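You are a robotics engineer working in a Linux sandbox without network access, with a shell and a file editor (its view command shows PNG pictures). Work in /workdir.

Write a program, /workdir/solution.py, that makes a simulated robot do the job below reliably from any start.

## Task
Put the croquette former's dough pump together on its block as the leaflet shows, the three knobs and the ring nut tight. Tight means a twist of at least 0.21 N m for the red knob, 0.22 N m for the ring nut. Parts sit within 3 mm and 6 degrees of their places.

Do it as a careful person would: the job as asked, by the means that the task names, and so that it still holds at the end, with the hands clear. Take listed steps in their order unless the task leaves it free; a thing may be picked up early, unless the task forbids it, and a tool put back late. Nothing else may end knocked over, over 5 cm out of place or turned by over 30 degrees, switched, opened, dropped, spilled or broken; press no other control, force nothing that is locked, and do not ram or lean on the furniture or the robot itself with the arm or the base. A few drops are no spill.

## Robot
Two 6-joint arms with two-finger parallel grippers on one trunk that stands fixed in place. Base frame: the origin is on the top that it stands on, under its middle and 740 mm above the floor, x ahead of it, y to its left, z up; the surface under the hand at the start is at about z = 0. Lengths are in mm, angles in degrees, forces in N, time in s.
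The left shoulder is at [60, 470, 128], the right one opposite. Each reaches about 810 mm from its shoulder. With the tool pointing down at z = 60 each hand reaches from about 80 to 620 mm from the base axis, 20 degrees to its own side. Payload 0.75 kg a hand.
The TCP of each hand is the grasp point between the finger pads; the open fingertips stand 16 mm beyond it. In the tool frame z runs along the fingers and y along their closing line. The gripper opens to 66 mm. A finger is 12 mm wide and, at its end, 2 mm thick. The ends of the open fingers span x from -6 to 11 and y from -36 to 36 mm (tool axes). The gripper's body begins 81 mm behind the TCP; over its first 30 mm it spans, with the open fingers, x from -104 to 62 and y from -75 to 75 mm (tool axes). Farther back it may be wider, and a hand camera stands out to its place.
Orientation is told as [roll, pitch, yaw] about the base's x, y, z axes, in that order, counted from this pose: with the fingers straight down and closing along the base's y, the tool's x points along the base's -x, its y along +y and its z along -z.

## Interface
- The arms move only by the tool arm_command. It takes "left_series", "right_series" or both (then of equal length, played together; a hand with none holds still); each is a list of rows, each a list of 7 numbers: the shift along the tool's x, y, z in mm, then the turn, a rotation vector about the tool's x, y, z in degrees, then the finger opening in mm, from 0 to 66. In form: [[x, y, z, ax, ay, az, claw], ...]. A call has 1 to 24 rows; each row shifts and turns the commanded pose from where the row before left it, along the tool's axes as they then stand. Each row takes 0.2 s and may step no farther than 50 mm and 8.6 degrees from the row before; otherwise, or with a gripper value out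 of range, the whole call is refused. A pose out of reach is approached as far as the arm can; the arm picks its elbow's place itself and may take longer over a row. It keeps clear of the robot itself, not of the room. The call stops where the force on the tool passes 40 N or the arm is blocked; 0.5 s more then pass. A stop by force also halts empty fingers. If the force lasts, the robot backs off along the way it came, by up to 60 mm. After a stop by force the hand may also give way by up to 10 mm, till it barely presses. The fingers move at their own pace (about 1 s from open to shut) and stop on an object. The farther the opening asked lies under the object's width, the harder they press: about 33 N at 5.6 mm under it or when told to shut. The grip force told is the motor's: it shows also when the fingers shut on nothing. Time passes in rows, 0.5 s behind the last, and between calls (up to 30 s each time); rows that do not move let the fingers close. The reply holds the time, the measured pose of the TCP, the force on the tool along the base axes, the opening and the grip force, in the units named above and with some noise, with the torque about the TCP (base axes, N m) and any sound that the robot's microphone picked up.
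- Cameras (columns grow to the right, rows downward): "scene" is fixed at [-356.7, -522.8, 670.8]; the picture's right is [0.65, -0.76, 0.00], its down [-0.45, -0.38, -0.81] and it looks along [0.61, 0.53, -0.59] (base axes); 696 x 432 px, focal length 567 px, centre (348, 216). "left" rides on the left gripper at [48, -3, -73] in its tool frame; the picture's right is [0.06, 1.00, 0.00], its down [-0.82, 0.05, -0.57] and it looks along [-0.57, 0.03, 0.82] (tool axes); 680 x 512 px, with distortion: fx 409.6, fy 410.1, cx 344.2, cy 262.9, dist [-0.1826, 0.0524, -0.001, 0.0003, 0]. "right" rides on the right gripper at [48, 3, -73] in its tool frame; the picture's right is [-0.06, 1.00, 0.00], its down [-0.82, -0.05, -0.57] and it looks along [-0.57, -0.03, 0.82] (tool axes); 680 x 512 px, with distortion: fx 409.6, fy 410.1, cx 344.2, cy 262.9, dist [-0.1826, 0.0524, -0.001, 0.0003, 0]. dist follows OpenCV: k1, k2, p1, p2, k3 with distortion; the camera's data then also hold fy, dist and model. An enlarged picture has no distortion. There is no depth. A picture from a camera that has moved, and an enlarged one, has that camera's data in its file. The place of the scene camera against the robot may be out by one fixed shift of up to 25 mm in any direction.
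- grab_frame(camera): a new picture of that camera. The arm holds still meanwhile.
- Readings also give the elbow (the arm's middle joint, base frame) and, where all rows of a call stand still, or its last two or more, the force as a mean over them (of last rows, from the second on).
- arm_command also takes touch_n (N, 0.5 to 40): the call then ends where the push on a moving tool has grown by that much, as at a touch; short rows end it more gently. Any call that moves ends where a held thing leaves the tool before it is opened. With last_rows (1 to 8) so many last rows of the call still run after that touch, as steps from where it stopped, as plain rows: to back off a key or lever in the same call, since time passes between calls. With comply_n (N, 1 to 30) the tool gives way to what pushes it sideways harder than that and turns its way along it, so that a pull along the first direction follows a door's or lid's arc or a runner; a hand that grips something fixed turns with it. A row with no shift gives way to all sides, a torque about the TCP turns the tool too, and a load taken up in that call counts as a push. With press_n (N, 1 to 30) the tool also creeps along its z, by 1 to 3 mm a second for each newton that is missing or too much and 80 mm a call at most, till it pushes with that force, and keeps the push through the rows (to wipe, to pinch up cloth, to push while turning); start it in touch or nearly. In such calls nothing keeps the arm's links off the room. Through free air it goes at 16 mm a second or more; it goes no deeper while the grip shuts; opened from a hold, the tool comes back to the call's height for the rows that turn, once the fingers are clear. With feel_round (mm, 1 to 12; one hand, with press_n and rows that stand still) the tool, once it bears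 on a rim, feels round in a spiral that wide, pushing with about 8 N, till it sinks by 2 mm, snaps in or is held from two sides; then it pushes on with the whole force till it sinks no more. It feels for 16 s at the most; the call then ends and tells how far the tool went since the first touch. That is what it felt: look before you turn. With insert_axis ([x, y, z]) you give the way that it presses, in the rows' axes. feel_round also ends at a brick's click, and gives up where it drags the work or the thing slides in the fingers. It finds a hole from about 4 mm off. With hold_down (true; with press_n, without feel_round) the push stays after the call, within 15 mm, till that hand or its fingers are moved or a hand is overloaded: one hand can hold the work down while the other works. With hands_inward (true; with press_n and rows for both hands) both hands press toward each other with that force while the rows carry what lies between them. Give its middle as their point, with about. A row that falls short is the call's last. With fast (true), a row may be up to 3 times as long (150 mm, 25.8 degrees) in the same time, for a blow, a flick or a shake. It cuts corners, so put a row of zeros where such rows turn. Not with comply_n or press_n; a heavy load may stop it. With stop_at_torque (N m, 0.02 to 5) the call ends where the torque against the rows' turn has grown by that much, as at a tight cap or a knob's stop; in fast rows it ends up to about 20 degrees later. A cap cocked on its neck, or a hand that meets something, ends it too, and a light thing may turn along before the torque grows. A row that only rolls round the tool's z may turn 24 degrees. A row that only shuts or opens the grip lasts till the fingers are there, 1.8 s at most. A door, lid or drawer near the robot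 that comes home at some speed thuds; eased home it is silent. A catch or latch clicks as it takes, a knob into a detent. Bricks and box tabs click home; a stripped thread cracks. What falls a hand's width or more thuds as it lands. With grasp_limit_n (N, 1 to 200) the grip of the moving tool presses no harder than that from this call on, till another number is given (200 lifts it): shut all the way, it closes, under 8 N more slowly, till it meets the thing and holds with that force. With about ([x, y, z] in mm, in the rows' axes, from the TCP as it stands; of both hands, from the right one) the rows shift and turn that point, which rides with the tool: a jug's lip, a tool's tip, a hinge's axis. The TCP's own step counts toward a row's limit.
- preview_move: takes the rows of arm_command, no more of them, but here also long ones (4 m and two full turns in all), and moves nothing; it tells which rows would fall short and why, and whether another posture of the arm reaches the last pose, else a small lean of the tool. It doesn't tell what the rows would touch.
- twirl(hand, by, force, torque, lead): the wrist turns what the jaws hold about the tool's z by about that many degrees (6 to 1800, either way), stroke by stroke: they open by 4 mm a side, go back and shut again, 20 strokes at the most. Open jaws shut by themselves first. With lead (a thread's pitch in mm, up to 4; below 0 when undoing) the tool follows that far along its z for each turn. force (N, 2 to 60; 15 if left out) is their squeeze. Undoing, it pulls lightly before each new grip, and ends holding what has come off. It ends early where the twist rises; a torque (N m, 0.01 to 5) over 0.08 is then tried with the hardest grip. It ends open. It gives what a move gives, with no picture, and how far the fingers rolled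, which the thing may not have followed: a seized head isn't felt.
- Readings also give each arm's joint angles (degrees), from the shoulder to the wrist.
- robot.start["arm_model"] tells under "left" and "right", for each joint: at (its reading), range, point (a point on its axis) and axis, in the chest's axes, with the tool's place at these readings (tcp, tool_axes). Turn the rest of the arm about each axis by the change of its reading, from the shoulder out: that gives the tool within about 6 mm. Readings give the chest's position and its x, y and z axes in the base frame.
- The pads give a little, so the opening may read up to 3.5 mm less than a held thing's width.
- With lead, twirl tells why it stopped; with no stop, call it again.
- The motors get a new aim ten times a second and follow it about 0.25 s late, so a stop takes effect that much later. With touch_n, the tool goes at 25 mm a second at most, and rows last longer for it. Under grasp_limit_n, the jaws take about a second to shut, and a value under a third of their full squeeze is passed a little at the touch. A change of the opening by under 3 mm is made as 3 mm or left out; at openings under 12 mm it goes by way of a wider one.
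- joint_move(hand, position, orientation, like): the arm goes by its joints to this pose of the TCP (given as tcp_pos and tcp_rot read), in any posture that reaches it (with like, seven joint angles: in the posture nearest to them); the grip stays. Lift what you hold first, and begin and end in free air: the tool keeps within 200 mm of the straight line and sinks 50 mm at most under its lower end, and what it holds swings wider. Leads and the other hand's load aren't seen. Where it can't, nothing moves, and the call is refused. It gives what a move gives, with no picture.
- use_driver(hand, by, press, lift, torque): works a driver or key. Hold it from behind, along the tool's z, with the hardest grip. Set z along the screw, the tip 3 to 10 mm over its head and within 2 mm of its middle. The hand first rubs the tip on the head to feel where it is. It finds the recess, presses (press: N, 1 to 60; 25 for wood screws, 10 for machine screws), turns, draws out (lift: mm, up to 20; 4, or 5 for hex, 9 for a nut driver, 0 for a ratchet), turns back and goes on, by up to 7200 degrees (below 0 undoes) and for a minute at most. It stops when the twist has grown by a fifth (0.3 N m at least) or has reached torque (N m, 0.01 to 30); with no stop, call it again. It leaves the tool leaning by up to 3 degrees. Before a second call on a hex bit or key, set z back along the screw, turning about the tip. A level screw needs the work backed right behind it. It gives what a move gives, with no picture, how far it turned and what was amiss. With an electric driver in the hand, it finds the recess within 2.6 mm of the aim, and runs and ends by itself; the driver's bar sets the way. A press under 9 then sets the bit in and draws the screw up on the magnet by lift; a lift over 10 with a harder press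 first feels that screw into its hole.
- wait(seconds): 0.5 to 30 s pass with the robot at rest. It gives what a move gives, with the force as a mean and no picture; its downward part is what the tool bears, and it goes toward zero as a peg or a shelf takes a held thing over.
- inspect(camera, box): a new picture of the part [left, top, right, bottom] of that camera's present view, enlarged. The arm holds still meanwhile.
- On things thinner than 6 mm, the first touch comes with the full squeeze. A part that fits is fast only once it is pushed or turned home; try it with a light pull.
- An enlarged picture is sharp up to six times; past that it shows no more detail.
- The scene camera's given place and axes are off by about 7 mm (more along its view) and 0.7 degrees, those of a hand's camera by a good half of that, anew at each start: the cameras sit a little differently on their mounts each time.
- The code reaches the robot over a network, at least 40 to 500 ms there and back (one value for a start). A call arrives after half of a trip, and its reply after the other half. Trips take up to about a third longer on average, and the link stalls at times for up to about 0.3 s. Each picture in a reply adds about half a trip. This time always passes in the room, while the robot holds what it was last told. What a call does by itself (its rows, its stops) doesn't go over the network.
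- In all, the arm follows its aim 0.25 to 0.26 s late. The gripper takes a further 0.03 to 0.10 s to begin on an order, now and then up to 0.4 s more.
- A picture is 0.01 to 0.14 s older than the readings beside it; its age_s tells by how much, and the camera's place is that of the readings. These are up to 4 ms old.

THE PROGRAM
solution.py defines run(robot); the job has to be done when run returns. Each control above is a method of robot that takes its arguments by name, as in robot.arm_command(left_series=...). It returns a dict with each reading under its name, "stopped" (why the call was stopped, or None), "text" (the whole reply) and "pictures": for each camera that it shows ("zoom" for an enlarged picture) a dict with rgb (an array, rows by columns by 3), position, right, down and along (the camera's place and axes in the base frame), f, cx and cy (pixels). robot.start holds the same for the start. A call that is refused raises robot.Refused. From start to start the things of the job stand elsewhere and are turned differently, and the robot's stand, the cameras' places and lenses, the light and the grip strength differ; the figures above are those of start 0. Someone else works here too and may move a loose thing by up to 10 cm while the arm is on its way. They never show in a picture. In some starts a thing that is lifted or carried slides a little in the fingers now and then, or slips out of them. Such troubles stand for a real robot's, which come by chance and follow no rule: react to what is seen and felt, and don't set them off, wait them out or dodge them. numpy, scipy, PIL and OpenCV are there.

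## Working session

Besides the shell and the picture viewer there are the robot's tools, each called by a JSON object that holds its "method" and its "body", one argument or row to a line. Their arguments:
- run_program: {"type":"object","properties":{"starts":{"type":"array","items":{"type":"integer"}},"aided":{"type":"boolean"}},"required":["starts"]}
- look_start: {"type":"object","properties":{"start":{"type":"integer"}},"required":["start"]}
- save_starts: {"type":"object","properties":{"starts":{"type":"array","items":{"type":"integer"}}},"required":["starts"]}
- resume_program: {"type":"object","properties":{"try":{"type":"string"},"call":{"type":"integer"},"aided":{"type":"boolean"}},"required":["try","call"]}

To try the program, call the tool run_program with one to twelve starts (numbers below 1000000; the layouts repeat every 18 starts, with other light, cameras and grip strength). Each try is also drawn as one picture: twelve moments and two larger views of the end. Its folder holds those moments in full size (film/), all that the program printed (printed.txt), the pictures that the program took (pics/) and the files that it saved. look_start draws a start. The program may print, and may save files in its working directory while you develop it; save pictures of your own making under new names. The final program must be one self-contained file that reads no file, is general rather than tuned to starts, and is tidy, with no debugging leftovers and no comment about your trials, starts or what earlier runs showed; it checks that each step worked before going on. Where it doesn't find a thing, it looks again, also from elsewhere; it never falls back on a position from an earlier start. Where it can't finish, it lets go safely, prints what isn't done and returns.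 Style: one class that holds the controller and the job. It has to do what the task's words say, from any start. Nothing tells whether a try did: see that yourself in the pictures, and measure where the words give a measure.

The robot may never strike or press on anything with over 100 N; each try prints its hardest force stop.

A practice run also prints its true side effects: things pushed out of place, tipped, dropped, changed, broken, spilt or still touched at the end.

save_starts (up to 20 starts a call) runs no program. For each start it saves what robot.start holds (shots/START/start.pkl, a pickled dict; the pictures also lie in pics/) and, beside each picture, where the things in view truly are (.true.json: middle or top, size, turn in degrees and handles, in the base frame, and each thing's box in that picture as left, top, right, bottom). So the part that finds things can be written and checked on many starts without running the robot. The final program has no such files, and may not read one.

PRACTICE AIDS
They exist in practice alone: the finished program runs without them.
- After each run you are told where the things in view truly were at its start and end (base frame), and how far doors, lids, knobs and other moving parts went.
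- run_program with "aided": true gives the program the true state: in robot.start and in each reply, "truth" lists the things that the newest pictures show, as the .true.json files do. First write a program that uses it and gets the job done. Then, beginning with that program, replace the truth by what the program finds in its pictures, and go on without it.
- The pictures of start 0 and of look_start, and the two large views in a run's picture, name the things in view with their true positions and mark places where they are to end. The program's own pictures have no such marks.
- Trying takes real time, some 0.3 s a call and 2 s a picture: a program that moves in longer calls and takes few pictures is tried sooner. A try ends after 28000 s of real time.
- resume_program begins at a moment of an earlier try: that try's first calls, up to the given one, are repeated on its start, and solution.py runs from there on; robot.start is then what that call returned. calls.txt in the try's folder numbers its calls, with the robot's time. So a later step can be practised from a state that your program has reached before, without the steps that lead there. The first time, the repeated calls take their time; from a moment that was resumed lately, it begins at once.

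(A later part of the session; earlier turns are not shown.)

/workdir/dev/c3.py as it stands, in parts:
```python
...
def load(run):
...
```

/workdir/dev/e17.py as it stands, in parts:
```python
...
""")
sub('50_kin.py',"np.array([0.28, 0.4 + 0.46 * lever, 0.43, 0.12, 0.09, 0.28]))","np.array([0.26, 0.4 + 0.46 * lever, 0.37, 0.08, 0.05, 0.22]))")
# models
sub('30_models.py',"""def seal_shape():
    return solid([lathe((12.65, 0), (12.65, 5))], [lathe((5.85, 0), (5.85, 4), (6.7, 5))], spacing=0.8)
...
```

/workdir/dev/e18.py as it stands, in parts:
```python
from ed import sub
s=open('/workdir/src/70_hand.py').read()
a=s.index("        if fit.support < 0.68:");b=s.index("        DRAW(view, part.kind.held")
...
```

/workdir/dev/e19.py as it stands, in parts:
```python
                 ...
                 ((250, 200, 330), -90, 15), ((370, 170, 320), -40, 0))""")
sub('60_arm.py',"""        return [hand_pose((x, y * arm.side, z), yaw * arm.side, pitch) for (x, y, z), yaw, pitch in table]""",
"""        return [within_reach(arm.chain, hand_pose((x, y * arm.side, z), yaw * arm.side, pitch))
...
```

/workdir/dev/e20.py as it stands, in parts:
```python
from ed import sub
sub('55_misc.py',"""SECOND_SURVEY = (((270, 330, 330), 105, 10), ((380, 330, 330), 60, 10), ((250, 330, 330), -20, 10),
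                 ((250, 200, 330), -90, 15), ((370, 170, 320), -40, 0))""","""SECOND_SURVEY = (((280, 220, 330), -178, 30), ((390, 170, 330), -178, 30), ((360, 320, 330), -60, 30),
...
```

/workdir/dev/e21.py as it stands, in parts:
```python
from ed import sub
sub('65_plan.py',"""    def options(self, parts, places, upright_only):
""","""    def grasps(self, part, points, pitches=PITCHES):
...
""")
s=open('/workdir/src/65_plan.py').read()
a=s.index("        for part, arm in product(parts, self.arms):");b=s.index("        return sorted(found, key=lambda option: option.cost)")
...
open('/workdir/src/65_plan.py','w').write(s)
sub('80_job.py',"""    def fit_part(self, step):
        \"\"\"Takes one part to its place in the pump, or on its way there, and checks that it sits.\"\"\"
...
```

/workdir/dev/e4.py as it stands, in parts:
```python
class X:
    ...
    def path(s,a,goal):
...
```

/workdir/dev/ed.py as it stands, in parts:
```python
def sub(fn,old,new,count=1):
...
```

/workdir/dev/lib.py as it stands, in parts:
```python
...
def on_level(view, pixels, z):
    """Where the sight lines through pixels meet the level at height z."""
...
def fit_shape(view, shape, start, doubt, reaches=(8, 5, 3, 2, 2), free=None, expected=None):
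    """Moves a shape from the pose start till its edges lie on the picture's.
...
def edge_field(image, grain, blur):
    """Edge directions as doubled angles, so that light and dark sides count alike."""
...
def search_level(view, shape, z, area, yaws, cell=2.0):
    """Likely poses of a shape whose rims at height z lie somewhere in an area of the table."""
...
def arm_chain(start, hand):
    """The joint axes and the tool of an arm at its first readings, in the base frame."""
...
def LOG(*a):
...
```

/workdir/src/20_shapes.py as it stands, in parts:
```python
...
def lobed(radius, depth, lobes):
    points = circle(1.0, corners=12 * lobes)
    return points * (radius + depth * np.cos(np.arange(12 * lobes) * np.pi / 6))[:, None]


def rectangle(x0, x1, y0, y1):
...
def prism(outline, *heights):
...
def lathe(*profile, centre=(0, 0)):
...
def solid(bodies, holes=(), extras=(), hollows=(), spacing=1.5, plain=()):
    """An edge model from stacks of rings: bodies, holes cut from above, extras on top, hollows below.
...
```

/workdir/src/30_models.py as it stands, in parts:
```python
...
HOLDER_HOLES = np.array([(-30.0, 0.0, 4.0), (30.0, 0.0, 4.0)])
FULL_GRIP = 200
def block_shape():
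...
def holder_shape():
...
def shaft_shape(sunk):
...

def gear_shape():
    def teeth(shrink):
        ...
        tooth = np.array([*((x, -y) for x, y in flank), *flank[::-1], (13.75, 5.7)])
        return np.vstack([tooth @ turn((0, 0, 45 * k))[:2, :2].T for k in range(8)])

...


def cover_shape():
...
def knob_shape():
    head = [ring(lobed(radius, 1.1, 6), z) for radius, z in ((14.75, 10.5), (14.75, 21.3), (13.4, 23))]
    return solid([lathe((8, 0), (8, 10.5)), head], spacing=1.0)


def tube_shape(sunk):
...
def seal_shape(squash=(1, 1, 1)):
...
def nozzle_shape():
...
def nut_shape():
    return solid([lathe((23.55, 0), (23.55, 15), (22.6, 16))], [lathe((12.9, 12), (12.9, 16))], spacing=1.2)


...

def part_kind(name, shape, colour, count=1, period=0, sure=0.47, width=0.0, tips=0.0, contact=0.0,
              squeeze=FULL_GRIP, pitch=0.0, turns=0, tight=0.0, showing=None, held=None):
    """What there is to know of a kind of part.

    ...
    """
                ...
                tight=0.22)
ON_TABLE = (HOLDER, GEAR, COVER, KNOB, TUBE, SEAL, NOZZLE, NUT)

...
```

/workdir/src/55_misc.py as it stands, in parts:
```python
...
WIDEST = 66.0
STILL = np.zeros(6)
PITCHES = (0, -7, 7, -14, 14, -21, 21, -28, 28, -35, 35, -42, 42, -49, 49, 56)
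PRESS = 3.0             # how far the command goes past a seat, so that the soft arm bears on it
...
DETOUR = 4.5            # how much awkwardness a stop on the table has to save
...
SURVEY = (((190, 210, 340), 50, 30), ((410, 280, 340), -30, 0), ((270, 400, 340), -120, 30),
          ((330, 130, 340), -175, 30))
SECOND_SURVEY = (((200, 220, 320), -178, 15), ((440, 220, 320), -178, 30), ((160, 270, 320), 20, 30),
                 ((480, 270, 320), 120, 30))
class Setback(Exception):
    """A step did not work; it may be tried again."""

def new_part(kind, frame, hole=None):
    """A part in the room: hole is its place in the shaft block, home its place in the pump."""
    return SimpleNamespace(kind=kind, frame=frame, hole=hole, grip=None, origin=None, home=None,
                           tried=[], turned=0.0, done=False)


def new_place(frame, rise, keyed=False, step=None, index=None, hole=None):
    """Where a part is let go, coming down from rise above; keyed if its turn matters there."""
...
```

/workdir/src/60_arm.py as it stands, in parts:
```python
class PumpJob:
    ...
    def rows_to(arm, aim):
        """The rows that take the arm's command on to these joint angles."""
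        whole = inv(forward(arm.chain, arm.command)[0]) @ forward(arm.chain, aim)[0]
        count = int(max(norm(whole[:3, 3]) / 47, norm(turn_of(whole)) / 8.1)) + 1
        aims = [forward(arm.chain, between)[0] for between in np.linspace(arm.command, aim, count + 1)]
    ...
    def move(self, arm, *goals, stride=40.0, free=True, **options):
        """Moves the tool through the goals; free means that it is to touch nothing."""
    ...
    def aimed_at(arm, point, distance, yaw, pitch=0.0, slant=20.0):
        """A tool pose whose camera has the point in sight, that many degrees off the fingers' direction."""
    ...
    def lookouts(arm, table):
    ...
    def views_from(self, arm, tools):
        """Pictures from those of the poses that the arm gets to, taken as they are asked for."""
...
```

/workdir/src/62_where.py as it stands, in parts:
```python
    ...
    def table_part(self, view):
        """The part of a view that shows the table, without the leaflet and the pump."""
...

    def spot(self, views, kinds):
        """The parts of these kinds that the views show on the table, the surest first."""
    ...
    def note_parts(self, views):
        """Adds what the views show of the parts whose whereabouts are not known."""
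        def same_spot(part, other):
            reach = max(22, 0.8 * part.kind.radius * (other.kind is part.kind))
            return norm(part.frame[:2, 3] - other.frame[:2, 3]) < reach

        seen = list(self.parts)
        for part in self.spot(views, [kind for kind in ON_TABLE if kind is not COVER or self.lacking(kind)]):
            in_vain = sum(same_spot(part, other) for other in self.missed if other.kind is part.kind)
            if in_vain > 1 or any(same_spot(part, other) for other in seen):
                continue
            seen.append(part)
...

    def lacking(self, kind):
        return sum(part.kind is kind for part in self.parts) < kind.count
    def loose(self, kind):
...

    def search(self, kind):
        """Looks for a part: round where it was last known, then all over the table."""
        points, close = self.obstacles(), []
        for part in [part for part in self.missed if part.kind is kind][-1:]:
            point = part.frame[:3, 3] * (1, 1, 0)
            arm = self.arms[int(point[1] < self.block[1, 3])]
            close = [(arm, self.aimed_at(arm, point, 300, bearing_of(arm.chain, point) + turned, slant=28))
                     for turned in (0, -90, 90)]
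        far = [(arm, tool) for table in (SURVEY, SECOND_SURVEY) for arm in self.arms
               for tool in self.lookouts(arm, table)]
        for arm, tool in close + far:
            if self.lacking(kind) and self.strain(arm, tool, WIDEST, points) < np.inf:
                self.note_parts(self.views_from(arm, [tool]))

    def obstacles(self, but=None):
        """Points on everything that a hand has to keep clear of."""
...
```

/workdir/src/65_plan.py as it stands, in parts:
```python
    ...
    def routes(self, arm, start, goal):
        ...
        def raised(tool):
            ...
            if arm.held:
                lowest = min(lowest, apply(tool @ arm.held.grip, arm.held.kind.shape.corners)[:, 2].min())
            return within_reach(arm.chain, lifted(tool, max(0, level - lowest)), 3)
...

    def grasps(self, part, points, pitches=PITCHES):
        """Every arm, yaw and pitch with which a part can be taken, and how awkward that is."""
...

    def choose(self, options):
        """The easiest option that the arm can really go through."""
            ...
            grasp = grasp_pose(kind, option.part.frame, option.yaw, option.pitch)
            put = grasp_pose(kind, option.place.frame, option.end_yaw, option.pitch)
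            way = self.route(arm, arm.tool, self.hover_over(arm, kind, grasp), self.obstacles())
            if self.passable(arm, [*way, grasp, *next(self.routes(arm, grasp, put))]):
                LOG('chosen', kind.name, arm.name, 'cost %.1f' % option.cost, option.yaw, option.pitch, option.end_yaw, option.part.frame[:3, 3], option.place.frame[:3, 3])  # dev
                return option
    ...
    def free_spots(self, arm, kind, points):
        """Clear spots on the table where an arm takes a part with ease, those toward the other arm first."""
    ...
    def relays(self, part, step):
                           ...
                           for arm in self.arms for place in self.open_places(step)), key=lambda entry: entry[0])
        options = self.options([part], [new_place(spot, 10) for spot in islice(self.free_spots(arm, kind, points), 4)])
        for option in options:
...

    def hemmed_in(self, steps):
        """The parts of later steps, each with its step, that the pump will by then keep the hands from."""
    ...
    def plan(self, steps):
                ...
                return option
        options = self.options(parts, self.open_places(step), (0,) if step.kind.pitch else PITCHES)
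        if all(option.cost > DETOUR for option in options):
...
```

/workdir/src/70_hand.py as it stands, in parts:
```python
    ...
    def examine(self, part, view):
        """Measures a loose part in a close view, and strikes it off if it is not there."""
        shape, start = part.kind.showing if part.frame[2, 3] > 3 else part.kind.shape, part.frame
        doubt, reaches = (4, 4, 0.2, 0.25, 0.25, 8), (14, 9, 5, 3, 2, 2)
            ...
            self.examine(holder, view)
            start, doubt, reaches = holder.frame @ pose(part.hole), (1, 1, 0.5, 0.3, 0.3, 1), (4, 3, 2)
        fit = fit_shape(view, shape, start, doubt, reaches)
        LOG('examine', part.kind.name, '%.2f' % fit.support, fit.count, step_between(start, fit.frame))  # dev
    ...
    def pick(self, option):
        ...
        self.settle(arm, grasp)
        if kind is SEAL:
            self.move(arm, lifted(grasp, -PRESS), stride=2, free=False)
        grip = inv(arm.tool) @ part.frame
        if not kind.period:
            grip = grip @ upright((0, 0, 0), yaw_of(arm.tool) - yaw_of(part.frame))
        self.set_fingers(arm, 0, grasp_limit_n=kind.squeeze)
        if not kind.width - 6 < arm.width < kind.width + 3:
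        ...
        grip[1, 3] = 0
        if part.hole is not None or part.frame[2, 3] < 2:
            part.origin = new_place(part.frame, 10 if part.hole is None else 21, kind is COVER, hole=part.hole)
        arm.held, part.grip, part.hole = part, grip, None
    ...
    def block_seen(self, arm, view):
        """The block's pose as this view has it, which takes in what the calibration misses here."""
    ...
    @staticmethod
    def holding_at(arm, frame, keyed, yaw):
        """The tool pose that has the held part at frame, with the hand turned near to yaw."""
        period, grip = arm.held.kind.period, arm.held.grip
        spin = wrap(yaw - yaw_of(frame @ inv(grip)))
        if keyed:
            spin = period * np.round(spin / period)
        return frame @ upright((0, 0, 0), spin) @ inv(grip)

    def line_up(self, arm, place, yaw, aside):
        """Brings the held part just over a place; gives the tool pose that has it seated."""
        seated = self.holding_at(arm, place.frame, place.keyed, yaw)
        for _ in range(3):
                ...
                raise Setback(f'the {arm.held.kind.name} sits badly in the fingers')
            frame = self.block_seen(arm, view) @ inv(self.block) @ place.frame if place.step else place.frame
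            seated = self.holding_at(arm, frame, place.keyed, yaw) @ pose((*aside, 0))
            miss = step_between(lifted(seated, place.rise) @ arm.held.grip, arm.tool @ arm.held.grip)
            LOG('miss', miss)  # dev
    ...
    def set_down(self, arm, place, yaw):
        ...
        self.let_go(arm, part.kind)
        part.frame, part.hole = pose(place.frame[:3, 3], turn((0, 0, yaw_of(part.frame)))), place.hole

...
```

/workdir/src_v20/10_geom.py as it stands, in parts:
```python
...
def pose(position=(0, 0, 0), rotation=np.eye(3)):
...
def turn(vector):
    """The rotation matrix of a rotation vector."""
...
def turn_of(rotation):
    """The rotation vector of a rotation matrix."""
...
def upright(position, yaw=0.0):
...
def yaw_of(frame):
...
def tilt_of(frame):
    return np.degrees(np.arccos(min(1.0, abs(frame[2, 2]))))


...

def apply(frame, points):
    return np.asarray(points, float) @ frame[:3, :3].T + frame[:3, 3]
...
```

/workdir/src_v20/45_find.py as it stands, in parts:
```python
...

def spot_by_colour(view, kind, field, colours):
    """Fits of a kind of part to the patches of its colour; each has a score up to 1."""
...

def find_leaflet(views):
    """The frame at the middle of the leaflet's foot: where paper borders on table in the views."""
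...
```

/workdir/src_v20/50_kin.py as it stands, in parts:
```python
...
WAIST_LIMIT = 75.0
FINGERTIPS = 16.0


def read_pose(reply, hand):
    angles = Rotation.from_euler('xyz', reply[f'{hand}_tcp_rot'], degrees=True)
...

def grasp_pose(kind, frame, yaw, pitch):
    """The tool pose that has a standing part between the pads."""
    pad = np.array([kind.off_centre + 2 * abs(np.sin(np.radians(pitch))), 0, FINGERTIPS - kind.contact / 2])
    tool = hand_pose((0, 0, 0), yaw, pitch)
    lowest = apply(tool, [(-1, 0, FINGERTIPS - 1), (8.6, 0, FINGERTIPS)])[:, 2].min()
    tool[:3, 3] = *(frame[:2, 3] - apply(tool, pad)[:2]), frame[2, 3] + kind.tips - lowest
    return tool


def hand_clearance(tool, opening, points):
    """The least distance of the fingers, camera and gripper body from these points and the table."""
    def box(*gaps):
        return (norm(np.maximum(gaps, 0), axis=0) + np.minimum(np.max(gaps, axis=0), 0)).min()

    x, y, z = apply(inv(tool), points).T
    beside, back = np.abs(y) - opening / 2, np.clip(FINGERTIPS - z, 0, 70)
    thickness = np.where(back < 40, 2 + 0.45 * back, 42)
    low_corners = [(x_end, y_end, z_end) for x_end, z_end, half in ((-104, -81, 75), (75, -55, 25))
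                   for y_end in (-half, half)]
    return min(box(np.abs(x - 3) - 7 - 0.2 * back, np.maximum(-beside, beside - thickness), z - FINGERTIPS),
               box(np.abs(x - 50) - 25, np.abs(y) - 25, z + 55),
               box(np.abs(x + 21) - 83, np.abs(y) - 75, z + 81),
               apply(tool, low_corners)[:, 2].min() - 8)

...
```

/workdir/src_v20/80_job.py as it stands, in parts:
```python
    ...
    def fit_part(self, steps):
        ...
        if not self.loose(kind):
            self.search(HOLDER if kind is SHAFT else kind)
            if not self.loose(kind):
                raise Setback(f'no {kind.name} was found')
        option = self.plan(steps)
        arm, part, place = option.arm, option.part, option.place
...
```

View /workdir/runs/022_start0/scene56.png

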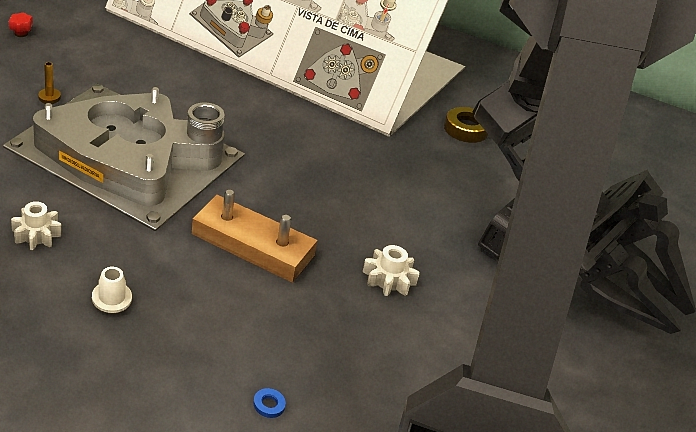

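{"method": "run_program", "body": {
  "starts": [0],
  "aided": true
}}

```text
start 0: the program ran to its end; ended at 242 s after 139 calls; force stops 0; side effects: none; picture: runs/023_start0/film.png
truly, at the start (base frame, mm): gear shaft middle [268.0, -157.0, 28.0], turned -87.0 degrees; pump gear middle [313.0, -309.0, 16.0], turned 154.0 degrees; gear shaft middle [272.0, -217.0, 28.0], turned -87.0 degrees; pump gear middle [146.0, -18.0, 16.0], turned 122.0 degrees; pump cover middle [145.0, 268.0, 17.0], turned 81.0 degrees; filling tube middle [326.0, 130.0, 24.0], turned 161.0 degrees; nozzle seal middle [119.0, -300.0, 3.0], turned -151.0 degrees; dough nozzle middle [123.0, -132.0, 18.0], turned -121.0 degrees; red knob middle [337.0, 265.0, 12.0], turned 37.0 degrees; red knob middle [412.0, 257.0, 12.0], turned 120.0 degrees; red knob middle [465.0, 353.0, 12.0], turned -119.0 degrees; ring nut middle [584.0, -268.0, 8.0], turned 153.0 degrees; shaft block middle [270.0, -187.0, 10.0], turned -87.0 degrees; leaflet middle [617.0, -2.0, 133.0], turned -92.0 degrees
truly, at the end (base frame, mm): gear shaft middle [268.0, -157.0, 28.0], turned -87.0 degrees; pump gear middle [313.0, -309.0, 16.0], turned 154.0 degrees; gear shaft middle [272.0, -217.0, 28.0], turned -87.0 degrees; pump gear middle [146.0, -18.0, 16.0], turned 122.0 degrees; pump cover middle [145.0, 268.0, 17.0], turned 81.0 degrees; filling tube middle [326.0, 130.0, 24.0], turned 161.0 degrees; nozzle seal middle [119.0, -300.0, 3.0], turned -151.0 degrees; dough nozzle middle [123.0, -132.0, 18.0], turned -121.0 degrees; red knob middle [337.0, 265.0, 12.0], turned 37.0 degrees; red knob middle [412.0, 257.0, 12.0], turned 120.0 degrees; red knob middle [465.0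, 353.0, 12.0], turned -119.0 degrees; ring nut middle [584.0, -268.0, 8.0], turned 153.0 degrees; shaft block middle [270.0, -187.0, 10.0], turned -87.0 degrees
```

```bash
cd /workdir/runs/023_start0 && grep -E "LEAN|lean|SETBACK|Trace" out.txt; cd /workdir; python3 - <<'E'
import sys,pickle
sys.path.insert(0,'dev')
from lib import *
st=pickle.load(open('shots/0/start.pkl','rb'))
c=arm_chain(st,'right');print(c.wrist,c.limits,c.span,c.shoulder,c.at)
E
```

```text
[41 83s] lean spot [ 400. -520.    0.] 202.3133992966378
[57 129s] LEAN 0 tcp z 17.1 cmd 10.0 tilt 0.4 [-5.1  0.7 18.5] tips 1.0099115103705287
[74 154s] LEAN -40 tcp z 19.8 cmd 14.0 tilt 40.3 [-4.5  3.1 14.6] tips 1.9982437555193329
[91 176s] LEAN -48 tcp z 18.8 cmd 14.0 tilt 48.5 [-5.5  5.1 13.3] tips 1.7652277295272683
[107 199s] LEAN -56 tcp z 18.1 cmd 14.0 tilt 56.5 [-6.5  2.2 10.4] tips 2.1206977116578543
[124 222s] LEAN -64 tcp z 21.3 cmd 14.0 tilt 64.7 [-2.6  1.2 17.7] tips 6.705246006109736
[136 240s] LEAN -72 tcp z 35.5 cmd 30.0 tilt 72.7 [-8.8 -2.4 14.8] tips 22.486839512421884
[  -0.07    0.02 -199.74] [[-175.  175.]
 [-104.   70.]
 [   2.  178.]
 [-175.  175.]
 [-105.  126.]
 [-175.  175.]] 605.9277626687481 [  60. -470.  128.] [39.47  2.63 85.48 -0.01 93.05 39.19]
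```

```bash
cd /workdir && cp -r src src_v23 && cat dev/dr1.py dev/ds.py dev/sp2.py dev/dbg.py dev/fake3.py
```

```text
from ds import *
from montage import montage
ims=[]
for run in sorted(glob.glob('/workdir/runs/021_start[269]')):
    D=pickle.load(open(run+'/drops.pkl','rb'))
    for i,(n,k,t,m) in enumerate(D):
        if (t['tilt']>10 or (k=='shaft' and t['centre'][2]>30)) and (i+1==len(D) or D[i+1][1]!=k or D[i-1][1]!=k):
            v=load_view(run+'/v%03d.pkl'%n);h=int(36*410/norm(v.camera[:3,3]-m));x,y=np.clip(project(v,m).astype(int),h,[680-h,512-h])
            a=cv2.resize(v.rgb[y-h:y+h,x-h:x+h,::-1],(230,230),interpolation=cv2.INTER_CUBIC);cv2.putText(a,'%s/%d %s %d'%(run[-1],n,k,t['tilt']),(2,12),0,.45,(0,255,0));ims.append(a)
montage(ims,'/workdir/view/a.png',8,1)
from lib import *
import lib
def load_job(run,which=-1):
    fn=sorted(glob.glob(run+'/state*.pkl'))[which]
    job=PumpJob.__new__(PumpJob);vars(job).update(lib._U(open(fn,'rb')).load());return job
def load_survey(run):
    job=load_job(run);V=[]
    for f in sorted(glob.glob(run+'/v*.pkl')):
        v=load_view(f);v.arm=job.arms[v.hand=='right'];v.camera=job.camera_at(v.arm,v.angles);v.n=int(f[-7:-4]);V.append(v)
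    T={}
    for ts in pickle.load(open(run+'/truth.pkl','rb')):
        for t in ts: T[t['name'],*t['centre']]=t
    inv_={v:KINDS[k] for k,v in TN.items()};P=[]
    for t in T.values():
        if t['name'] not in inv_ or t['name']=='gear shaft': continue
        k=inv_[t['name']]
        P.append((k,inv(job.gauge)@upright((*t['centre'][:2],0),t['yaw']+90*(k is COVER))@pose((-44.5*(k is COVER),0,0))))
    return job,V,P
def lookout_views(V): return [v for v in V if v.tool[2,3]>300 and v.n not in (5,6,7,8,9,14,15,16,17,18)]
from ds import *
from collections import defaultdict
lib.LOG=lambda *a:None
def one(run):
    job,V,P=load_survey(run);R=[];t0=time.time()
    for v in lookout_views(V):
        free=v.free=job.table_part(v);colours=colour_masks(v,free);field=edge_field(v.image,2*v.grain,.8)
        for kind in ON_TABLE:
            if kind is COVER and len(sys.argv)<2: continue
            fits=list(spot_cover(v) if kind is COVER else spot_by_colour(v,kind,field,colours));used=set()
            for k,F in P:
                if k is not kind: continue
                px=project(v,apply(F,k.shape.corners));vis=(sample(free,px[None])[0]>.5).mean()
                m=[i for i,f in enumerate(fits) if norm(f.frame[:2,3]-F[:2,3])<7];used|=set(m)
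                if vis>.98: R.append((run,v.n,kind.name,1,max([fits[i].score for i in m]+[0]),*F[:2,3],norm(F[:3,3]-v.camera[:3,3])))
            for i,f in enumerate(fits):
                if i not in used: R.append((run,v.n,kind.name,0,f.score,*f.frame[:2,3],min(norm(f.frame[:2,3]-F[:2,3]) for k,F in P)))
    return R,time.time()-t0
if __name__=='__main__':
    from multiprocessing import Pool
    cv2.setNumThreads(1)
    O=Pool(2).map(one,sorted(glob.glob('/workdir/runs/019_*')));R=[r for o,_ in O for r in o];pickle.dump(R,open('/tmp/sp2.pkl','wb'));print('cpu',[round(t) for _,t in O])
    for kind in ON_TABLE:
        a=np.array([r[4] for r in R if r[2]==kind.name and r[3]]);b=np.sort([r[4] for r in R if r[2]==kind.name and not r[3]])[::-1]
        if len(a): print('%-13s'%kind.name,len(a),'true pct',np.percentile(a,[0,2,5,10,25,50]),'<.38: %d'%(a<.38).sum(),' false',len(b),b[:8])
import pickle,sys,glob,os
np.set_printoptions(precision=2,suppress=True,linewidth=170)
DIST=np.array([-0.1826,0.0524,-0.001,0.0003,0])
def read_pose(r,h): return pose(r[h+'_tcp_pos'],Rotation.from_euler('xyz',r[h+'_tcp_rot'],degrees=True).as_matrix()@FINGERS_DOWN)
def pic_pose(p): return pose(p['position'],Rotation.from_matrix(np.c_[p['right'],p['down'],p['along']]).as_matrix())
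def simple_view(p,camera):
    image=cv2.GaussianBlur(np.sqrt(p['rgb'].astype(np.float32)),(0,0),0.7)
    dark=cv2.dilate(cv2.morphologyEx((image.mean(2)<5.8).astype(np.uint8),cv2.MORPH_OPEN,np.ones((21,21))),np.ones((15,15)))
    free=(1-dark).astype(np.float32);free[:4]=free[-4:]=0;free[:,:4]=free[:,-4:]=0
    g=np.linalg.norm(image[:,2:]-image[:,:-2],axis=2)
    return SimpleNamespace(rgb=p['rgb'],image=image,free=free,camera=camera,grain=max(.03,np.median(g)*.7),focal=np.array([p['f'],p.get('fy',p['f'])]),centre=np.array([p['cx'],p['cy']])-.5,distortion=DIST if 'dist' in p else np.zeros(5))
def overlay(view,items,scale=1,free=None):
    im=cv2.resize(np.ascontiguousarray(view.rgb[...,::-1]),None,fx=scale,fy=scale,interpolation=cv2.INTER_CUBIC)
    for k,(shape,frame) in enumerate(items):
        _,px,_=edge_pixels(view,shape,frame,view.free if free is None else free)
        for u in px: cv2.circle(im,tuple(np.round(((u+.5)*scale-.5)*16).astype(int)),8,[(0,255,0),(255,0,255),(255,255,0),(0,128,255)][k%4],-1,cv2.LINE_AA,4)
    return im
def load_view(fn):
    d=pickle.load(open(fn,'rb'));v=SimpleNamespace(**d)
    v.image=cv2.GaussianBlur(np.sqrt(v.rgb.astype(np.float32)),(0,0),0.7)
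    u=SimpleNamespace(**{**d,'camera':v.mount})
    v.free=without(np.pad(np.ones((504,672),np.float32),4),[project(u,finger_shadow(v.width,s)) for s in(-1,1)],7)
    return v
def load_run(run):
    c=pickle.load(open(run+'/calib.pkl','rb'));V=[load_view(f) for f in sorted(glob.glob(run+'/v*.pkl'))]
    for v in V: v.arm=c['arms'][v.hand];v.camera=PumpJob.camera_at(v.arm,v.angles)
    return c,V
import sys,pickle,os,json,glob
sys.path.insert(0,'/workdir');os.makedirs('/tmp/fake',exist_ok=True);os.chdir('/tmp/fake')
import solution as S
from solution import *
class Fake:
    class Refused(Exception): pass
    def __init__(s,n):
        s.start=pickle.load(open(f'/workdir/shots/{n}/start.pkl','rb'));s.r=dict(s.start);s.ch={h:arm_chain(s.start,h) for h in('left','right')};s.t=0;s.hint=0;s.strokes=0;s.r['stopped']=None;s.r['text']=''
        s.q={h:np.array(s.r[h+'_joint angles'])[JOINTS] for h in s.ch};s.c={h:s.q[h]+sag_and_play(s.ch[h],s.q[h])[0] for h in s.ch}
    def arm_command(s,**k):
        s.r['stopped']=None
        for h in s.ch:
            rows=k.get(h+'_series',[]);assert len(rows)<=24
            for row in rows:
                assert norm(row[:3])<=50 and (norm(row[3:6])<=8.6 or (norm(row[:5])==0 and abs(row[5])<=24)),row
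                c=solve_angles(s.ch[h],forward(s.ch[h],s.c[h])[0]@pose(row[:3],turn(row[3:6])),s.c[h]);assert c is not None,'IK'
                s.c[h]=c;sag,play=sag_and_play(s.ch[h],s.q[h])
                for _ in range(2): s.q[h]=np.clip(s.q[h],c-sag-play,c-sag+play);sag,play=sag_and_play(s.ch[h],s.q[h])
                s.r[h+'_gripper_width']=row[6] or s.hint;s.t+=.2
            q=np.zeros(7);q[JOINTS]=s.q[h];T=forward(s.ch[h],s.q[h])[0]
            s.r[h+'_joint angles']=q;s.r[h+'_tcp_pos']=T[:3,3];s.r[h+'_tcp_rot']=Rotation.from_matrix(T[:3,:3]@FINGERS_DOWN).as_euler('xyz',degrees=True)
            s.r[h+"_wrist_torque"]=[0,0,0.5 if len(rows)==3 and abs(rows[0][5])>3 and np.random.rand()<.3 else 0.05]
            if 0:
                s.strokes=(s.strokes+1)%4
                if s.strokes==0: s.r['stopped']='torque';s.r[h+'_wrist_torque']=[0,0,.5]
        s.t+=.5;s.r['t']=s.t;return dict(s.r)
    def preview_move(s,**k): return dict(text='')
S.fit_shape=lambda view,shape,start,*a,**k:SimpleNamespace(frame=start,support=0.9-0.001*start[2,3],count=99)
S.colour_share=lambda *a:1;S.DRAW=S.CHECK=S.STATE=lambda *a:None;S.outlines_of=lambda *a:[]
class Job(PumpJob):
    def look(s,arm): return SimpleNamespace(camera=np.eye(4),free=np.ones((4,4)))
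    def pick(s,o):
        s.robot.r.hint=o.part.kind.width;print('  ',o.part.kind.name,o.arm.name[0],'%.1f'%o.cost,o.pitch,'RELAY %s'%o.place.frame[:2,3] if o.place.step is None else '',end=';');super().pick(o)
    def screw_home(s,p): s.robot.r.hint=p.kind.width;super().screw_home(p)
    def survey(s):
        T={}
        for f in glob.glob(f'/workdir/shots/{s.n}/**/*.true.json',recursive=True):
            d=json.load(open(f))
            for t in (d if isinstance(d,list) else d['things']): T[t['name'],*t['centre']]=t
        inv_={v:KINDS[k] for k,v in TN.items()}
        for t in T.values():
            if t['name']=='leaflet': s.leaflet=upright((*t['centre'][:2],0),t['yaw']+90)@pose((-96,0,0));continue
            k=inv_[t['name']]
            if k is SHAFT: continue
            F=upright((*t['centre'][:2],0),t['yaw']+90*(k is COVER))@pose((-44.5*(k is COVER),0,0));s.parts.append(new_part(k,F))
            if k is HOLDER: s.parts+=[new_part(SHAFT,F@pose(h),h) for h in HOLDER_HOLES]
        def room(b): return min(norm(apply(p.frame,p.kind.shape.rims[:,:3])[:,None,:2]-(BLOCK.rims[::5,:2]+b),axis=2).min() for p in s.parts)
        b=max([(307,3),(307,50),(257,50),(257,0)],key=room);s.block=upright((*b,0));print('start',s.n,b,[k.name for k in ON_TABLE if s.lacking(k)],end=':')
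    def search(s,kind): pass
for n in map(int,sys.argv[1:]):
    f=Fake(n);j=Job(Spy(f));j.n=n;t0=time.time();j.work();print('   t',round(f.t),'cpu',round(time.time()-t0))
```

```bash
cd /workdir/dev && python3 - <<'E'
from ed import sub
# geometry
sub('10_geom.py',"""    return np.degrees(np.arccos(min(1.0, abs(frame[2, 2]))))
""","""    return np.degrees(np.arccos(np.clip(frame[2, 2], -1, 1)))


def is_tipped(frame):
    return tilt_of(frame) > 30


def lean_of(frame, yaw):
    \"\"\"How far a tipped frame's z axis leans over toward the yaw, in whole degrees.\"\"\"
    ahead, _, up = turn((0, 0, -yaw)) @ frame[:3, 2]
    return round(np.degrees(np.arctan2(ahead, up))) if is_tipped(frame) else 0
""")
sub('10_geom.py',"""def apply(frame, points):""","""def whole(angle, period):
    \"\"\"The nearest multiple of a period, if there is one.\"\"\"
    return angle - wrap(angle, period) if period else angle


def apply(frame, points):""")
open('/workdir/src/10_geom.py','a').write('''

def spun(frame, angle):
    return nudged(frame, np.r_[0, 0, 0, 0, 0, angle])


def levelled(frame, rest):
    """The frame with the height and the tilt of another."""
    return spun(pose((*frame[:2, 3], rest[2, 3]), rest[:3, :3]), yaw_of(frame) - yaw_of(rest))
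''')
sub('60_arm.py',"""        whole = inv(forward(arm.chain, arm.command)[0]) @ forward(arm.chain, aim)[0]
        count = int(max(norm(whole[:3, 3]) / 47, norm(turn_of(whole)) / 8.1)) + 1""","""        change = inv(forward(arm.chain, arm.command)[0]) @ forward(arm.chain, aim)[0]
        count = int(max(norm(change[:3, 3]) / 47, norm(turn_of(change)) / 8.1)) + 1""")
# shapes
sub('20_shapes.py',"radius + depth * np.cos","radius - depth * np.cos")
sub('30_models.py',"45 * k))","45 * k + 22.5))")
sub('30_models.py',"head], spacing=1.0)","head], hollows=[lathe((4, 0), (4, 12))], spacing=1.0)")
sub('30_models.py',"[lathe((12.9, 12), (12.9, 16))], spacing=1.2)","[lathe((12.9, 12), (12.9, 16))],\n                 hollows=[lathe((19, 0), (19, 12))], spacing=1.2)")
s=open('/workdir/src/30_models.py').read()
a=s.index('def part_kind');b=s.index('ON_TABLE =')
s=s[:a]+'''def part_kind(name, shape, colour=None, count=1, period=0, sure=0.47, rests=(), width=0.0, tips=0.0,
              contact=0.0, squeeze=FULL_GRIP, pitch=0.0, turns=0, tight=0.0, showing=None, held=None):
    """What there is to know of a kind of part.

    It looks the same after a turn by period, counts as found from a score of sure on, and may
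    come to lie at the tilts in rests when it falls. The fingers take it where it is width wide,
    with their tips that high over its foot and contact of their length on it. A threaded part has
    a pitch, runs down in about so many turns and is tight from that twist on. showing is what can
    be seen of it when it stands in a bore, held its shape between the fingers.
    """
    return SimpleNamespace(name=name, shape=shape, colour=colour, count=count, period=period, sure=sure,
                           rests=rests, width=width, tips=tips, contact=contact, squeeze=squeeze,
                           pitch=pitch, turns=turns, tight=tight, showing=showing or shape,
                           held=held or shape, off_centre=0.0 if pitch else 2.5,
                           radius=norm(shape.corners[:, :2], axis=1).max())


def underside(kind, frame):
    return apply(frame, kind.shape.corners)[:, 2].min()


def resting(kind, tilt):
    """The pose of a part on the table at the origin, with its top tipped toward x by that much."""
    frame = pose(rotation=turn((0, tilt, 0)))
    return lifted(frame, -underside(kind, frame))


BLOCK = block_shape()
HOLDER = part_kind('shaft block', holder_shape(), 'warm', period=180, sure=0.58)
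SHAFT = part_kind('shaft', shaft_shape(0), count=2, sure=0.6, width=10, tips=27, contact=18,
                  showing=shaft_shape(16))
GEAR = part_kind('gear', gear_shape(), 'white', 2, period=45, rests=(90, 126, 180), width=22, tips=20,
                 contact=12)
COVER = part_kind('cover', cover_shape(), period=360, sure=0.58, width=28, tips=12, contact=20)
KNOB = part_kind('knob', knob_shape(), 'red', 3, period=60, rests=(60, 90, 180), width=30, tips=8,
                 contact=16, pitch=1.25, turns=6, tight=0.21)
TUBE = part_kind('filling tube', tube_shape(0), 'warm', rests=(101,), width=10, tips=27, contact=18,
                 showing=tube_shape(18))
SEAL = part_kind('seal', seal_shape(), 'blue', width=25, tips=0.5, contact=4, squeeze=6,
                 held=seal_shape((1.02, 0.93, 1)))
NOZZLE = part_kind('nozzle', nozzle_shape(), 'white', rests=(48, 108, 180), width=24, tips=14, contact=12)
NUT = part_kind('ring nut', nut_shape(), 'warm', sure=0.58, rests=(90, 180), width=48, tips=3, contact=12,
                pitch=2.0, turns=3, tight=0.22)
'''+s[b:]
open('/workdir/src/30_models.py','w').write(s)
# finding
s=open('/workdir/src/45_find.py').read()
a=s.index('def spot_by_colour');b=s.index('def find_leaflet')
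s=s[:a]+'''def spot_by_colour(view, field, colours, kind, tilt):
    """Parts of a kind that may rest at this tilt on the patches of its colour, with scores up to 1."""
    shape, rest = kind.shape, resting(kind, tilt)
    yaws = np.arange(0, 360, 12) if tilt % 180 else np.arange(0, kind.period or 1, 280 / kind.radius)
    for patch in patches_of(colours, kind.colour):
        middle, guesses = middle_of(patch), []
        for yaw in yaws:
            frame = upright((*on_level(view, middle, shape.height / 2)[0, :2], 0), yaw) @ rest
            frame = slid(view, frame, shape.height / 2, middle_of(silhouette(view, shape, frame)), middle)
            guesses.append((overlap(patch, silhouette(view, shape, frame)), frame))
        best = max(share for share, _ in guesses)
        starts = [snap_to_edges(view, field, shape, frame, 9) for share, frame in guesses
                  if share > max(0.4, best - 0.15)]
        if starts:
            fit = fit_shape(view, shape, max(starts, key=lambda start: start[0])[1], ON_LEVEL, (4, 3, 2, 2))
            yield (fit.support * overlap(patch, silhouette(view, shape, fit.frame)),
                   new_part(kind, levelled(fit.frame, rest)))


def middle_of(outline):
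    moments = cv2.moments(np.float32(outline))
    return np.array([moments['m10'], moments['m01']]) / (moments['m00'] + 1e-9)


def spot_cover(view):
    """The clear cover has no colour of its own, so it is found by its outline."""
    for start in search_level(view, COVER.shape, 8.0, WORK_AREA, range(-180, 180, 6), 3.0)[:2]:
        fit = fit_shape(view, COVER.shape, start, ON_LEVEL, (10, 7, 5, 3, 2))
        yield fit.support * min(1.0, fit.count / 200), new_part(COVER, levelled(fit.frame, start))


def spot_shafts(view, field, holder):
    """A stray shaft mirrors what is round it, so it is sought by its edges: in, on and off its block."""
    guesses = [(holder @ pose(hole), hole) for hole in HOLDER_HOLES]
    tiles = np.argwhere(view.free[24::48, 24::48])[:, ::-1] * 48 + 24
    for level in (0.0, HOLDER.shape.height):
        standing = [snap_to_edges(view, field, SHAFT.shape, pose(spot - (0, 0, 24)), 27)
                    for spot in on_level(view, tiles, level + 24)]
        guesses += [(frame, None) for _, frame in sorted(standing, key=lambda start: -start[0])[:12]]
        lying = search_level(view, lying_shaft_shape(level), level + 5, WORK_AREA, range(0, 180, 5), 1.5)
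        guesses += [(lifted(frame, level) @ resting(SHAFT, 90), None) for frame in lying[:12]]
    for start, hole in guesses:
        fit = fit_shape(view, SHAFT.shape if hole is None else SHAFT.showing, start, ON_LEVEL, (4, 3, 2, 2))
        middle = apply(inv(holder) @ fit.frame, (0, 0, SHAFT.shape.height / 2))
        over_holder = (np.abs(middle[:2]) < HOLDER.shape.corners[:, :2].max(0)).all()
        if over_holder == (underside(SHAFT, start) > 1):
            yield fit.support * min(1.0, fit.count / 50), new_part(SHAFT, levelled(fit.frame, start), hole)


'''+s[b:]
open('/workdir/src/45_find.py','w').write(s)
sub('30_models.py',"def gear_shape","""def lying_shaft_shape(level):
    return solid([prism(rectangle(0, 47, -5, 5), level, level + 5)])


def gear_shape""")
sub('55_misc.py',"""def new_part(kind, frame, hole=None):
    \"\"\"A part in the room: hole is its place in the shaft block, home its place in the pump.\"\"\"
    return SimpleNamespace(kind=kind, frame=frame, hole=hole, grip=None, origin=None, home=None,
                           tried=[], turned=0.0, done=False)


""","")
sub('30_models.py',"def underside","""def new_part(kind, frame, hole=None):
    \"\"\"A part in the room: hole is its place in the shaft block, home its place in the pump.\"\"\"
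    return SimpleNamespace(kind=kind, frame=frame, hole=hole, grip=None, origin=None, home=None,
                           tried=[], turned=0.0, done=False)


def underside""")
sub('55_misc.py',"PITCHES = (0, -7, 7, -14, 14, -21, 21, -28, 28, -35, 35, -42, 42, -49, 49, 56)","STEEPEST = 56          # how far a hand leans at the most")
# kinematics
s=open('/workdir/src/50_kin.py').read()
a=s.index('def grasp_pose');b=s.index('def hand_clearance')
s=s[:a]+'''def grasp_pose(kind, frame, yaw, pitch):
    """The tool pose that has a part between the pads."""
    pad = np.array([kind.off_centre + 2 * abs(np.sin(np.radians(pitch))), 0, FINGERTIPS - kind.contact / 2])
    tool = hand_pose((0, 0, 0), yaw, pitch)
    lowest = apply(tool, FINGER_ENDS)[:, 2].min()
    x, y, z = apply(frame, (0, 0, kind.tips + kind.contact / 2)) - apply(tool, pad)
    z = max(z, underside(kind, frame) + 0.5 - lowest) if is_tipped(frame) else frame[2, 3] + kind.tips - lowest
    return pose((x, y, z), tool[:3, :3])


def grasp_yaws(part):
    """A part on its side is taken across its axis, an upturned one so that it can be laid on its side."""
    if not is_tipped(part.frame):
        return range(-180, 180, 15)
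    upturned = tilt_of(part.frame) > 170
    return wrap(yaw_of(part.frame) + np.arange(0, 360, (part.kind.period or 30) if upturned else 180))


'''+s[b:]
open('/workdir/src/50_kin.py','w').write(s)
sub('50_kin.py',"FINGERTIPS = 16.0\n","FINGERTIPS = 16.0\nFINGER_ENDS = [(-1, 0, FINGERTIPS - 1), (8.6, 0, FINGERTIPS)]\nBODY_CORNERS = [(-104, -75, -95), (-104, 75, -95), (63, -75, -84), (63, 75, -84), (60, 0, -65)]\n")
sub('50_kin.py',"""    low_corners = [(x_end, y_end, z_end) for x_end, z_end, half in ((-104, -81, 75), (75, -55, 25))
                   for y_end in (-half, half)]
""","")
sub('50_kin.py',"apply(tool, low_corners)[:, 2].min() - 8)","apply(tool, BODY_CORNERS)[:, 2].min() - 3)")
# where
s=open('/workdir/src/62_where.py').read()
a=s.index('    def spot(self');b=s.index('    def lacking')
s=s[:a]+'''    def spot(self, view):
        """The parts that a view may show on the table, with scores; those gone astray may have tipped."""
        view = SimpleNamespace(**{**vars(view), 'free': self.table_part(view)})
        colours, field = colour_masks(view, view.free), edge_field(view.image, 2 * view.grain, 0.8)
        astray = [part.kind.name for part in self.missed if self.lacking(part.kind)]
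        for kind in ON_TABLE:
            for tilt in (0, *kind.rests * (kind.name in astray)) if kind.colour else ():
                yield from spot_by_colour(view, field, colours, kind, tilt)
        if self.lacking(COVER):
            yield from spot_cover(view)
        for holder in self.loose(HOLDER) if SHAFT.name in astray else ():
            yield from spot_shafts(view, field, holder.frame)

    def note_parts(self, views):
        """Adds what the views show of the parts whose whereabouts are not known, the surest first."""
        found = [(score / part.kind.sure, part) for view in views for score, part in self.spot(view)]
        seen = list(self.parts)
        for certainty, part in sorted(found, key=lambda entry: -entry[0]):
            in_vain = sum(same_spot(part, other) and abs(tilt_of(part.frame) - tilt_of(other.frame)) < 15
                          for other in self.missed if other.kind is part.kind)
            if certainty < 1 or in_vain > 1 or any(same_spot(part, other) for other in seen):
                continue
            seen.append(part)
            LOG('spotted', part.kind.name, part.frame[:3, 3], 'tilt %.0f' % tilt_of(part.frame), 'yaw %.0f' % yaw_of(part.frame), '%.2f' % (certainty * part.kind.sure), self.lacking(part.kind))  # dev
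            if self.lacking(part.kind):
                self.parts.append(part)
                if part.kind is HOLDER:
                    self.parts += [new_part(SHAFT, part.frame @ pose(hole), hole) for hole in HOLDER_HOLES]

'''+s[b:]
a=s.index('    def search(self');b=s.index('    def obstacles')
s=s[:a]+'''    def search(self, kind):
        """Looks for a part: from three sides round where it was last known, then all over the table."""
        rounds = [(arm, [tool]) for table in (SURVEY, SECOND_SURVEY) for arm in self.arms
                  for tool in self.lookouts(arm, table)]
        for part in [part for part in self.missed if part.kind is kind][-1:]:
            point = part.frame[:3, 3] * (1, 1, 0)
            arm = self.arms[int(point[1] < self.block[1, 3])]
            rounds.insert(0, (arm, [self.aimed_at(arm, point, 270, bearing_of(arm.chain, point) + turned, slant=28)
                                    for turned in (-80, 0, 80)]))
        for arm, tools in rounds:
            if self.lacking(kind):
                clear = [tool for tool in tools if self.strain(arm, tool, WIDEST, self.obstacles()) < np.inf]
                self.note_parts(self.views_from(arm, clear))

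'''+s[b:]
open('/workdir/src/62_where.py','w').write(s)
sub('45_find.py',"def find_leaflet",'''def same_spot(part, other):
    """Whether two sightings are too close together to be of two parts."""
    first, second = (apply(one.frame, (0, 0, one.kind.shape.height / 2))[:2] for one in (part, other))
    if SHAFT in (part.kind, other.kind) and HOLDER in (part.kind, other.kind):
        return False
    return norm(first - second) < max(22, 0.8 * part.kind.radius * (other.kind is part.kind))


def find_leaflet''')
sub('45_find.py',"if SHAFT in (part.kind, other.kind) and HOLDER in (part.kind, other.kind):","if part.kind is SHAFT and other.kind is HOLDER:")
# planning
s=open('/workdir/src/65_plan.py').read()
a=s.index('    def grasps(');b=s.index('    def choose')
s=s[:a]+'''    def grasps(self, part, points):
        """Every arm, yaw and pitch with which a part can be taken, and how awkward that is."""
        kind, pitches = part.kind, sorted(range(-STEEPEST, STEEPEST + 1, 7), key=abs)
        for pitch, arm, yaw in product(pitches, self.arms, grasp_yaws(part)):
            strain = self.strain(arm, grasp_pose(kind, part.frame, yaw, pitch), min(WIDEST, kind.width + 16), points,
                                 0 if part.hole is None else 20)
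            tried = sum(before.arm is arm and abs(wrap(before.yaw - yaw)) <= 30 and abs(before.pitch - pitch) <= 7
                        for before in part.tried)
            if np.isfinite(strain):
                yield arm, yaw, pitch, strain + (pitch / 15.5) ** 2 + 2 * tried

    def options(self, part, places):
        """Every way to take a part to one of the places; a part that is screwed on needs an upright hand."""
        kind, points = part.kind, self.obstacles(part)

        @lru_cache(None)
        def putting(side, index, yaw, pitch):
            place = places[index]
            if abs(pitch) > (0 if kind.pitch and place.step else STEEPEST):
                return np.inf
            tool = grasp_pose(kind, spun(place.frame, yaw), yaw, pitch)
            return self.strain(self.arms[side < 0], tool, kind.width + 8, points, place.rise) + (pitch / 15.5) ** 2

        for (arm, yaw, pitch, taking), (index, place) in product(self.grasps(part, points), enumerate(places)):
            end_pitch = wrap(pitch - lean_of(part.frame, yaw) + lean_of(place.frame, 0))
            ends = (np.arange(0, 360, kind.period) + yaw + round(yaw_of(place.frame) - yaw_of(part.frame))
                    if place.keyed else np.arange(0, 360, 15))
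            cost, end = min((putting(arm.side, index, end, end_pitch), end) for end in wrap(ends))
            if np.isfinite(cost):
                yield SimpleNamespace(cost=taking + cost, arm=arm, part=part, place=place, yaw=yaw, pitch=pitch,
                                      end_yaw=end, end_pitch=end_pitch)

'''+s[b:]
a=s.index("        options = self.options([part], [new_place(spot, 10)");b=s.index('    def hemmed_in')
s=s[:a]+'''        rests = [resting(kind, way * tilt) for tilt in kind.rests for way in (1, -1)
                 if tilt < min(170, tilt_of(part.frame) + 10)]
        spots = list(islice(self.free_spots(arm, kind, points), 12 if is_tipped(part.frame) else 4))
        options = list(self.options(part, [new_place(spot @ rest, 10) for spot in spots for rest in (np.eye(4), *rests)]))
        for option in options:
            option.cost += DETOUR + min(onward, 20) + tilt_of(option.place.frame) / 2
        return options

'''+s[b:]
open('/workdir/src/65_plan.py','w').write(s)
sub('65_plan.py',"option.end_yaw, option.pitch)\n","option.end_yaw, option.end_pitch)\n")
sub('65_plan.py',"option.pitch, option.end_yaw, option.part","option.pitch, option.end_yaw, option.end_pitch, 'tilt %.0f %.0f' % (tilt_of(option.part.frame), tilt_of(option.place.frame)), option.part")
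sub('65_plan.py',"options = self.options(parts, self.open_places(step), (0,) if step.kind.pitch else PITCHES)","options = [option for part in parts for option in self.options(part, self.open_places(step))]")
sub('65_plan.py',"min(lowest, apply(tool @ arm.held.grip, arm.held.kind.shape.corners)[:, 2].min())","min(lowest, underside(arm.held.kind, tool @ arm.held.grip))")
# handling
sub('70_hand.py',"part.kind.showing if part.frame[2, 3] > 3 else part.kind.shape, part.frame","part.kind.showing if part.origin else part.kind.shape, part.frame")
sub('70_hand.py',"            start, doubt, reaches = holder.frame @ pose(part.hole), (1, 1, 0.5, 0.3, 0.3, 1), (4, 3, 2)\n","            shape, start = SHAFT.showing, holder.frame @ pose(part.hole)\n            doubt, reaches = (1, 1, 0.5, 0.3, 0.3, 1), (4, 3, 2)\n")
sub('70_hand.py',"""        if kind is SEAL:
            self.move(arm, lifted(grasp, -PRESS), stride=2, free=False)
        grip = inv(arm.tool) @ part.frame
        if not kind.period:
            grip = grip @ upright((0, 0, 0), yaw_of(arm.tool) - yaw_of(part.frame))
""","""        if apply(grasp, FINGER_ENDS)[:, 2].min() < underside(kind, part.frame) + 1:
            self.move(arm, lifted(grasp, -PRESS), stride=2, free=False)
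        part.frame = part.frame @ upright((0, 0, 0), whole(yaw_of(inv(part.frame) @ arm.tool), kind.period))
        grip = inv(arm.tool) @ part.frame
""")
sub('70_hand.py',"        if part.hole is not None or part.frame[2, 3] < 2:\n","        if part.origin is None:\n")
sub('70_hand.py',"""    def holding_at(arm, frame, keyed, yaw):
        \"\"\"The tool pose that has the held part at frame, with the hand turned near to yaw.\"\"\"
        period, grip = arm.held.kind.period, arm.held.grip
        spin = wrap(yaw - yaw_of(frame @ inv(grip)))
        if keyed:
            spin = period * np.round(spin / period)
        return frame @ upright((0, 0, 0), spin) @ inv(grip)
""","""    def holding_at(arm, place, yaw):
        \"\"\"The tool pose that has the held part at a place, with the hand turned near to yaw.\"\"\"
        spin = wrap(yaw - yaw_of(place.frame @ inv(arm.held.grip)))
        return spun(place.frame, whole(spin, arm.held.kind.period * place.keyed)) @ inv(arm.held.grip)
""")
sub('70_hand.py',"seated = self.holding_at(arm, place.frame, place.keyed, yaw)","seated = self.holding_at(arm, place, yaw)",2)
sub('70_hand.py',"""            frame = self.block_seen(arm, view) @ inv(self.block) @ place.frame if place.step else place.frame
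            seated = self.holding_at(arm, frame, place.keyed, yaw) @ pose((*aside, 0))
""","""            correction = self.block_seen(arm, view) @ inv(self.block) if place.step else np.eye(4)
            seated = correction @ self.holding_at(arm, place, yaw) @ pose((*aside, 0))
""")
sub('70_hand.py',"part.frame, part.hole = pose(place.frame[:3, 3], turn((0, 0, yaw_of(part.frame)))), place.hole","part.frame, part.hole, part.origin = levelled(part.frame, place.frame), place.hole, None")
sub('80_job.py',"""            self.search(HOLDER if kind is SHAFT else kind)
            if not self.loose(kind):
                raise Setback(f'no {kind.name} was found')
""","""            for sought in (HOLDER, SHAFT) if kind is SHAFT else (kind,):
                self.search(sought)
            if not self.loose(kind):
                raise Setback(f'no {kind.name} was found')
""")
E
cd .. && bash dev/mk.sh dev/whole.py && time python3 dev/fake3.py 0 1 2 3 2>&1 | tail -20
```

```text
start 0 (307, 50) []:   shaft r 1.5 -7 ;   shaft r 2.8 -14 ;   gear r 2.0 -7 ;   gear r 5.6 -21 ;   cover l 2.8 0 ;   knob l 0.0 0 ;   knob l 0.0 0 ;   knob l 0.0 0 ;   filling tube l 3.3 -14 ;   seal r 7.1 -7 ;   nozzle r 5.2 -14 ;   ring nut r 10.6 21 RELAY [ 160. -180.];   ring nut r 0.8 0 ;The pump is put together.
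   t 640 cpu 13
start 1 (307, 50) []:   shaft r 1.5 -7 ;   shaft r 2.8 -14 ;   gear r 2.1 -7 ;   gear r 4.5 -14 ;   cover l 2.2 -7 ;   knob l 0.0 0 ;   knob r 0.0 0 ;   knob l 0.0 0 ;   filling tube r 2.4 0 ;   seal r 6.4 0 ;   nozzle r 8.7 7 ;   ring nut r 0.8 0 ;The pump is put together.
   t 604 cpu 12
start 2 (307, 3) []:   shaft r 1.0 0 ;   shaft r 1.3 0 ;   gear r 1.7 0 ;   gear l 2.2 -7 ;   cover l 3.1 0 ;   knob l 0.0 0 ;   knob r 0.0 0 ;   knob l 0.7 0 ;   filling tube r 1.0 0 ;   seal r 8.9 7 ;   nozzle r 3.8 -14 ;   ring nut r 0.8 0 ;The pump is put together.
   t 606 cpu 11
start 3 (257, 50) []:   shaft r 1.0 0 ;   shaft r 1.7 -7 ;   gear r 1.8 0 ;   gear r 2.8 -7 ;   cover l 1.8 0 ;   knob l 0.0 0 ;   knob l 0.1 0 ;   knob l 0.4 0 ;   filling tube l 1.4 -7 ;   seal r 7.0 -7 ;   nozzle r 2.0 0 ;   ring nut r 8.3 14 RELAY [ 160. -140.];   ring nut r 2.3 0 ;The pump is put together.
   t 609 cpu 12
real	0m48.728s
user	0m48.570s
sys	0m0.153s
```

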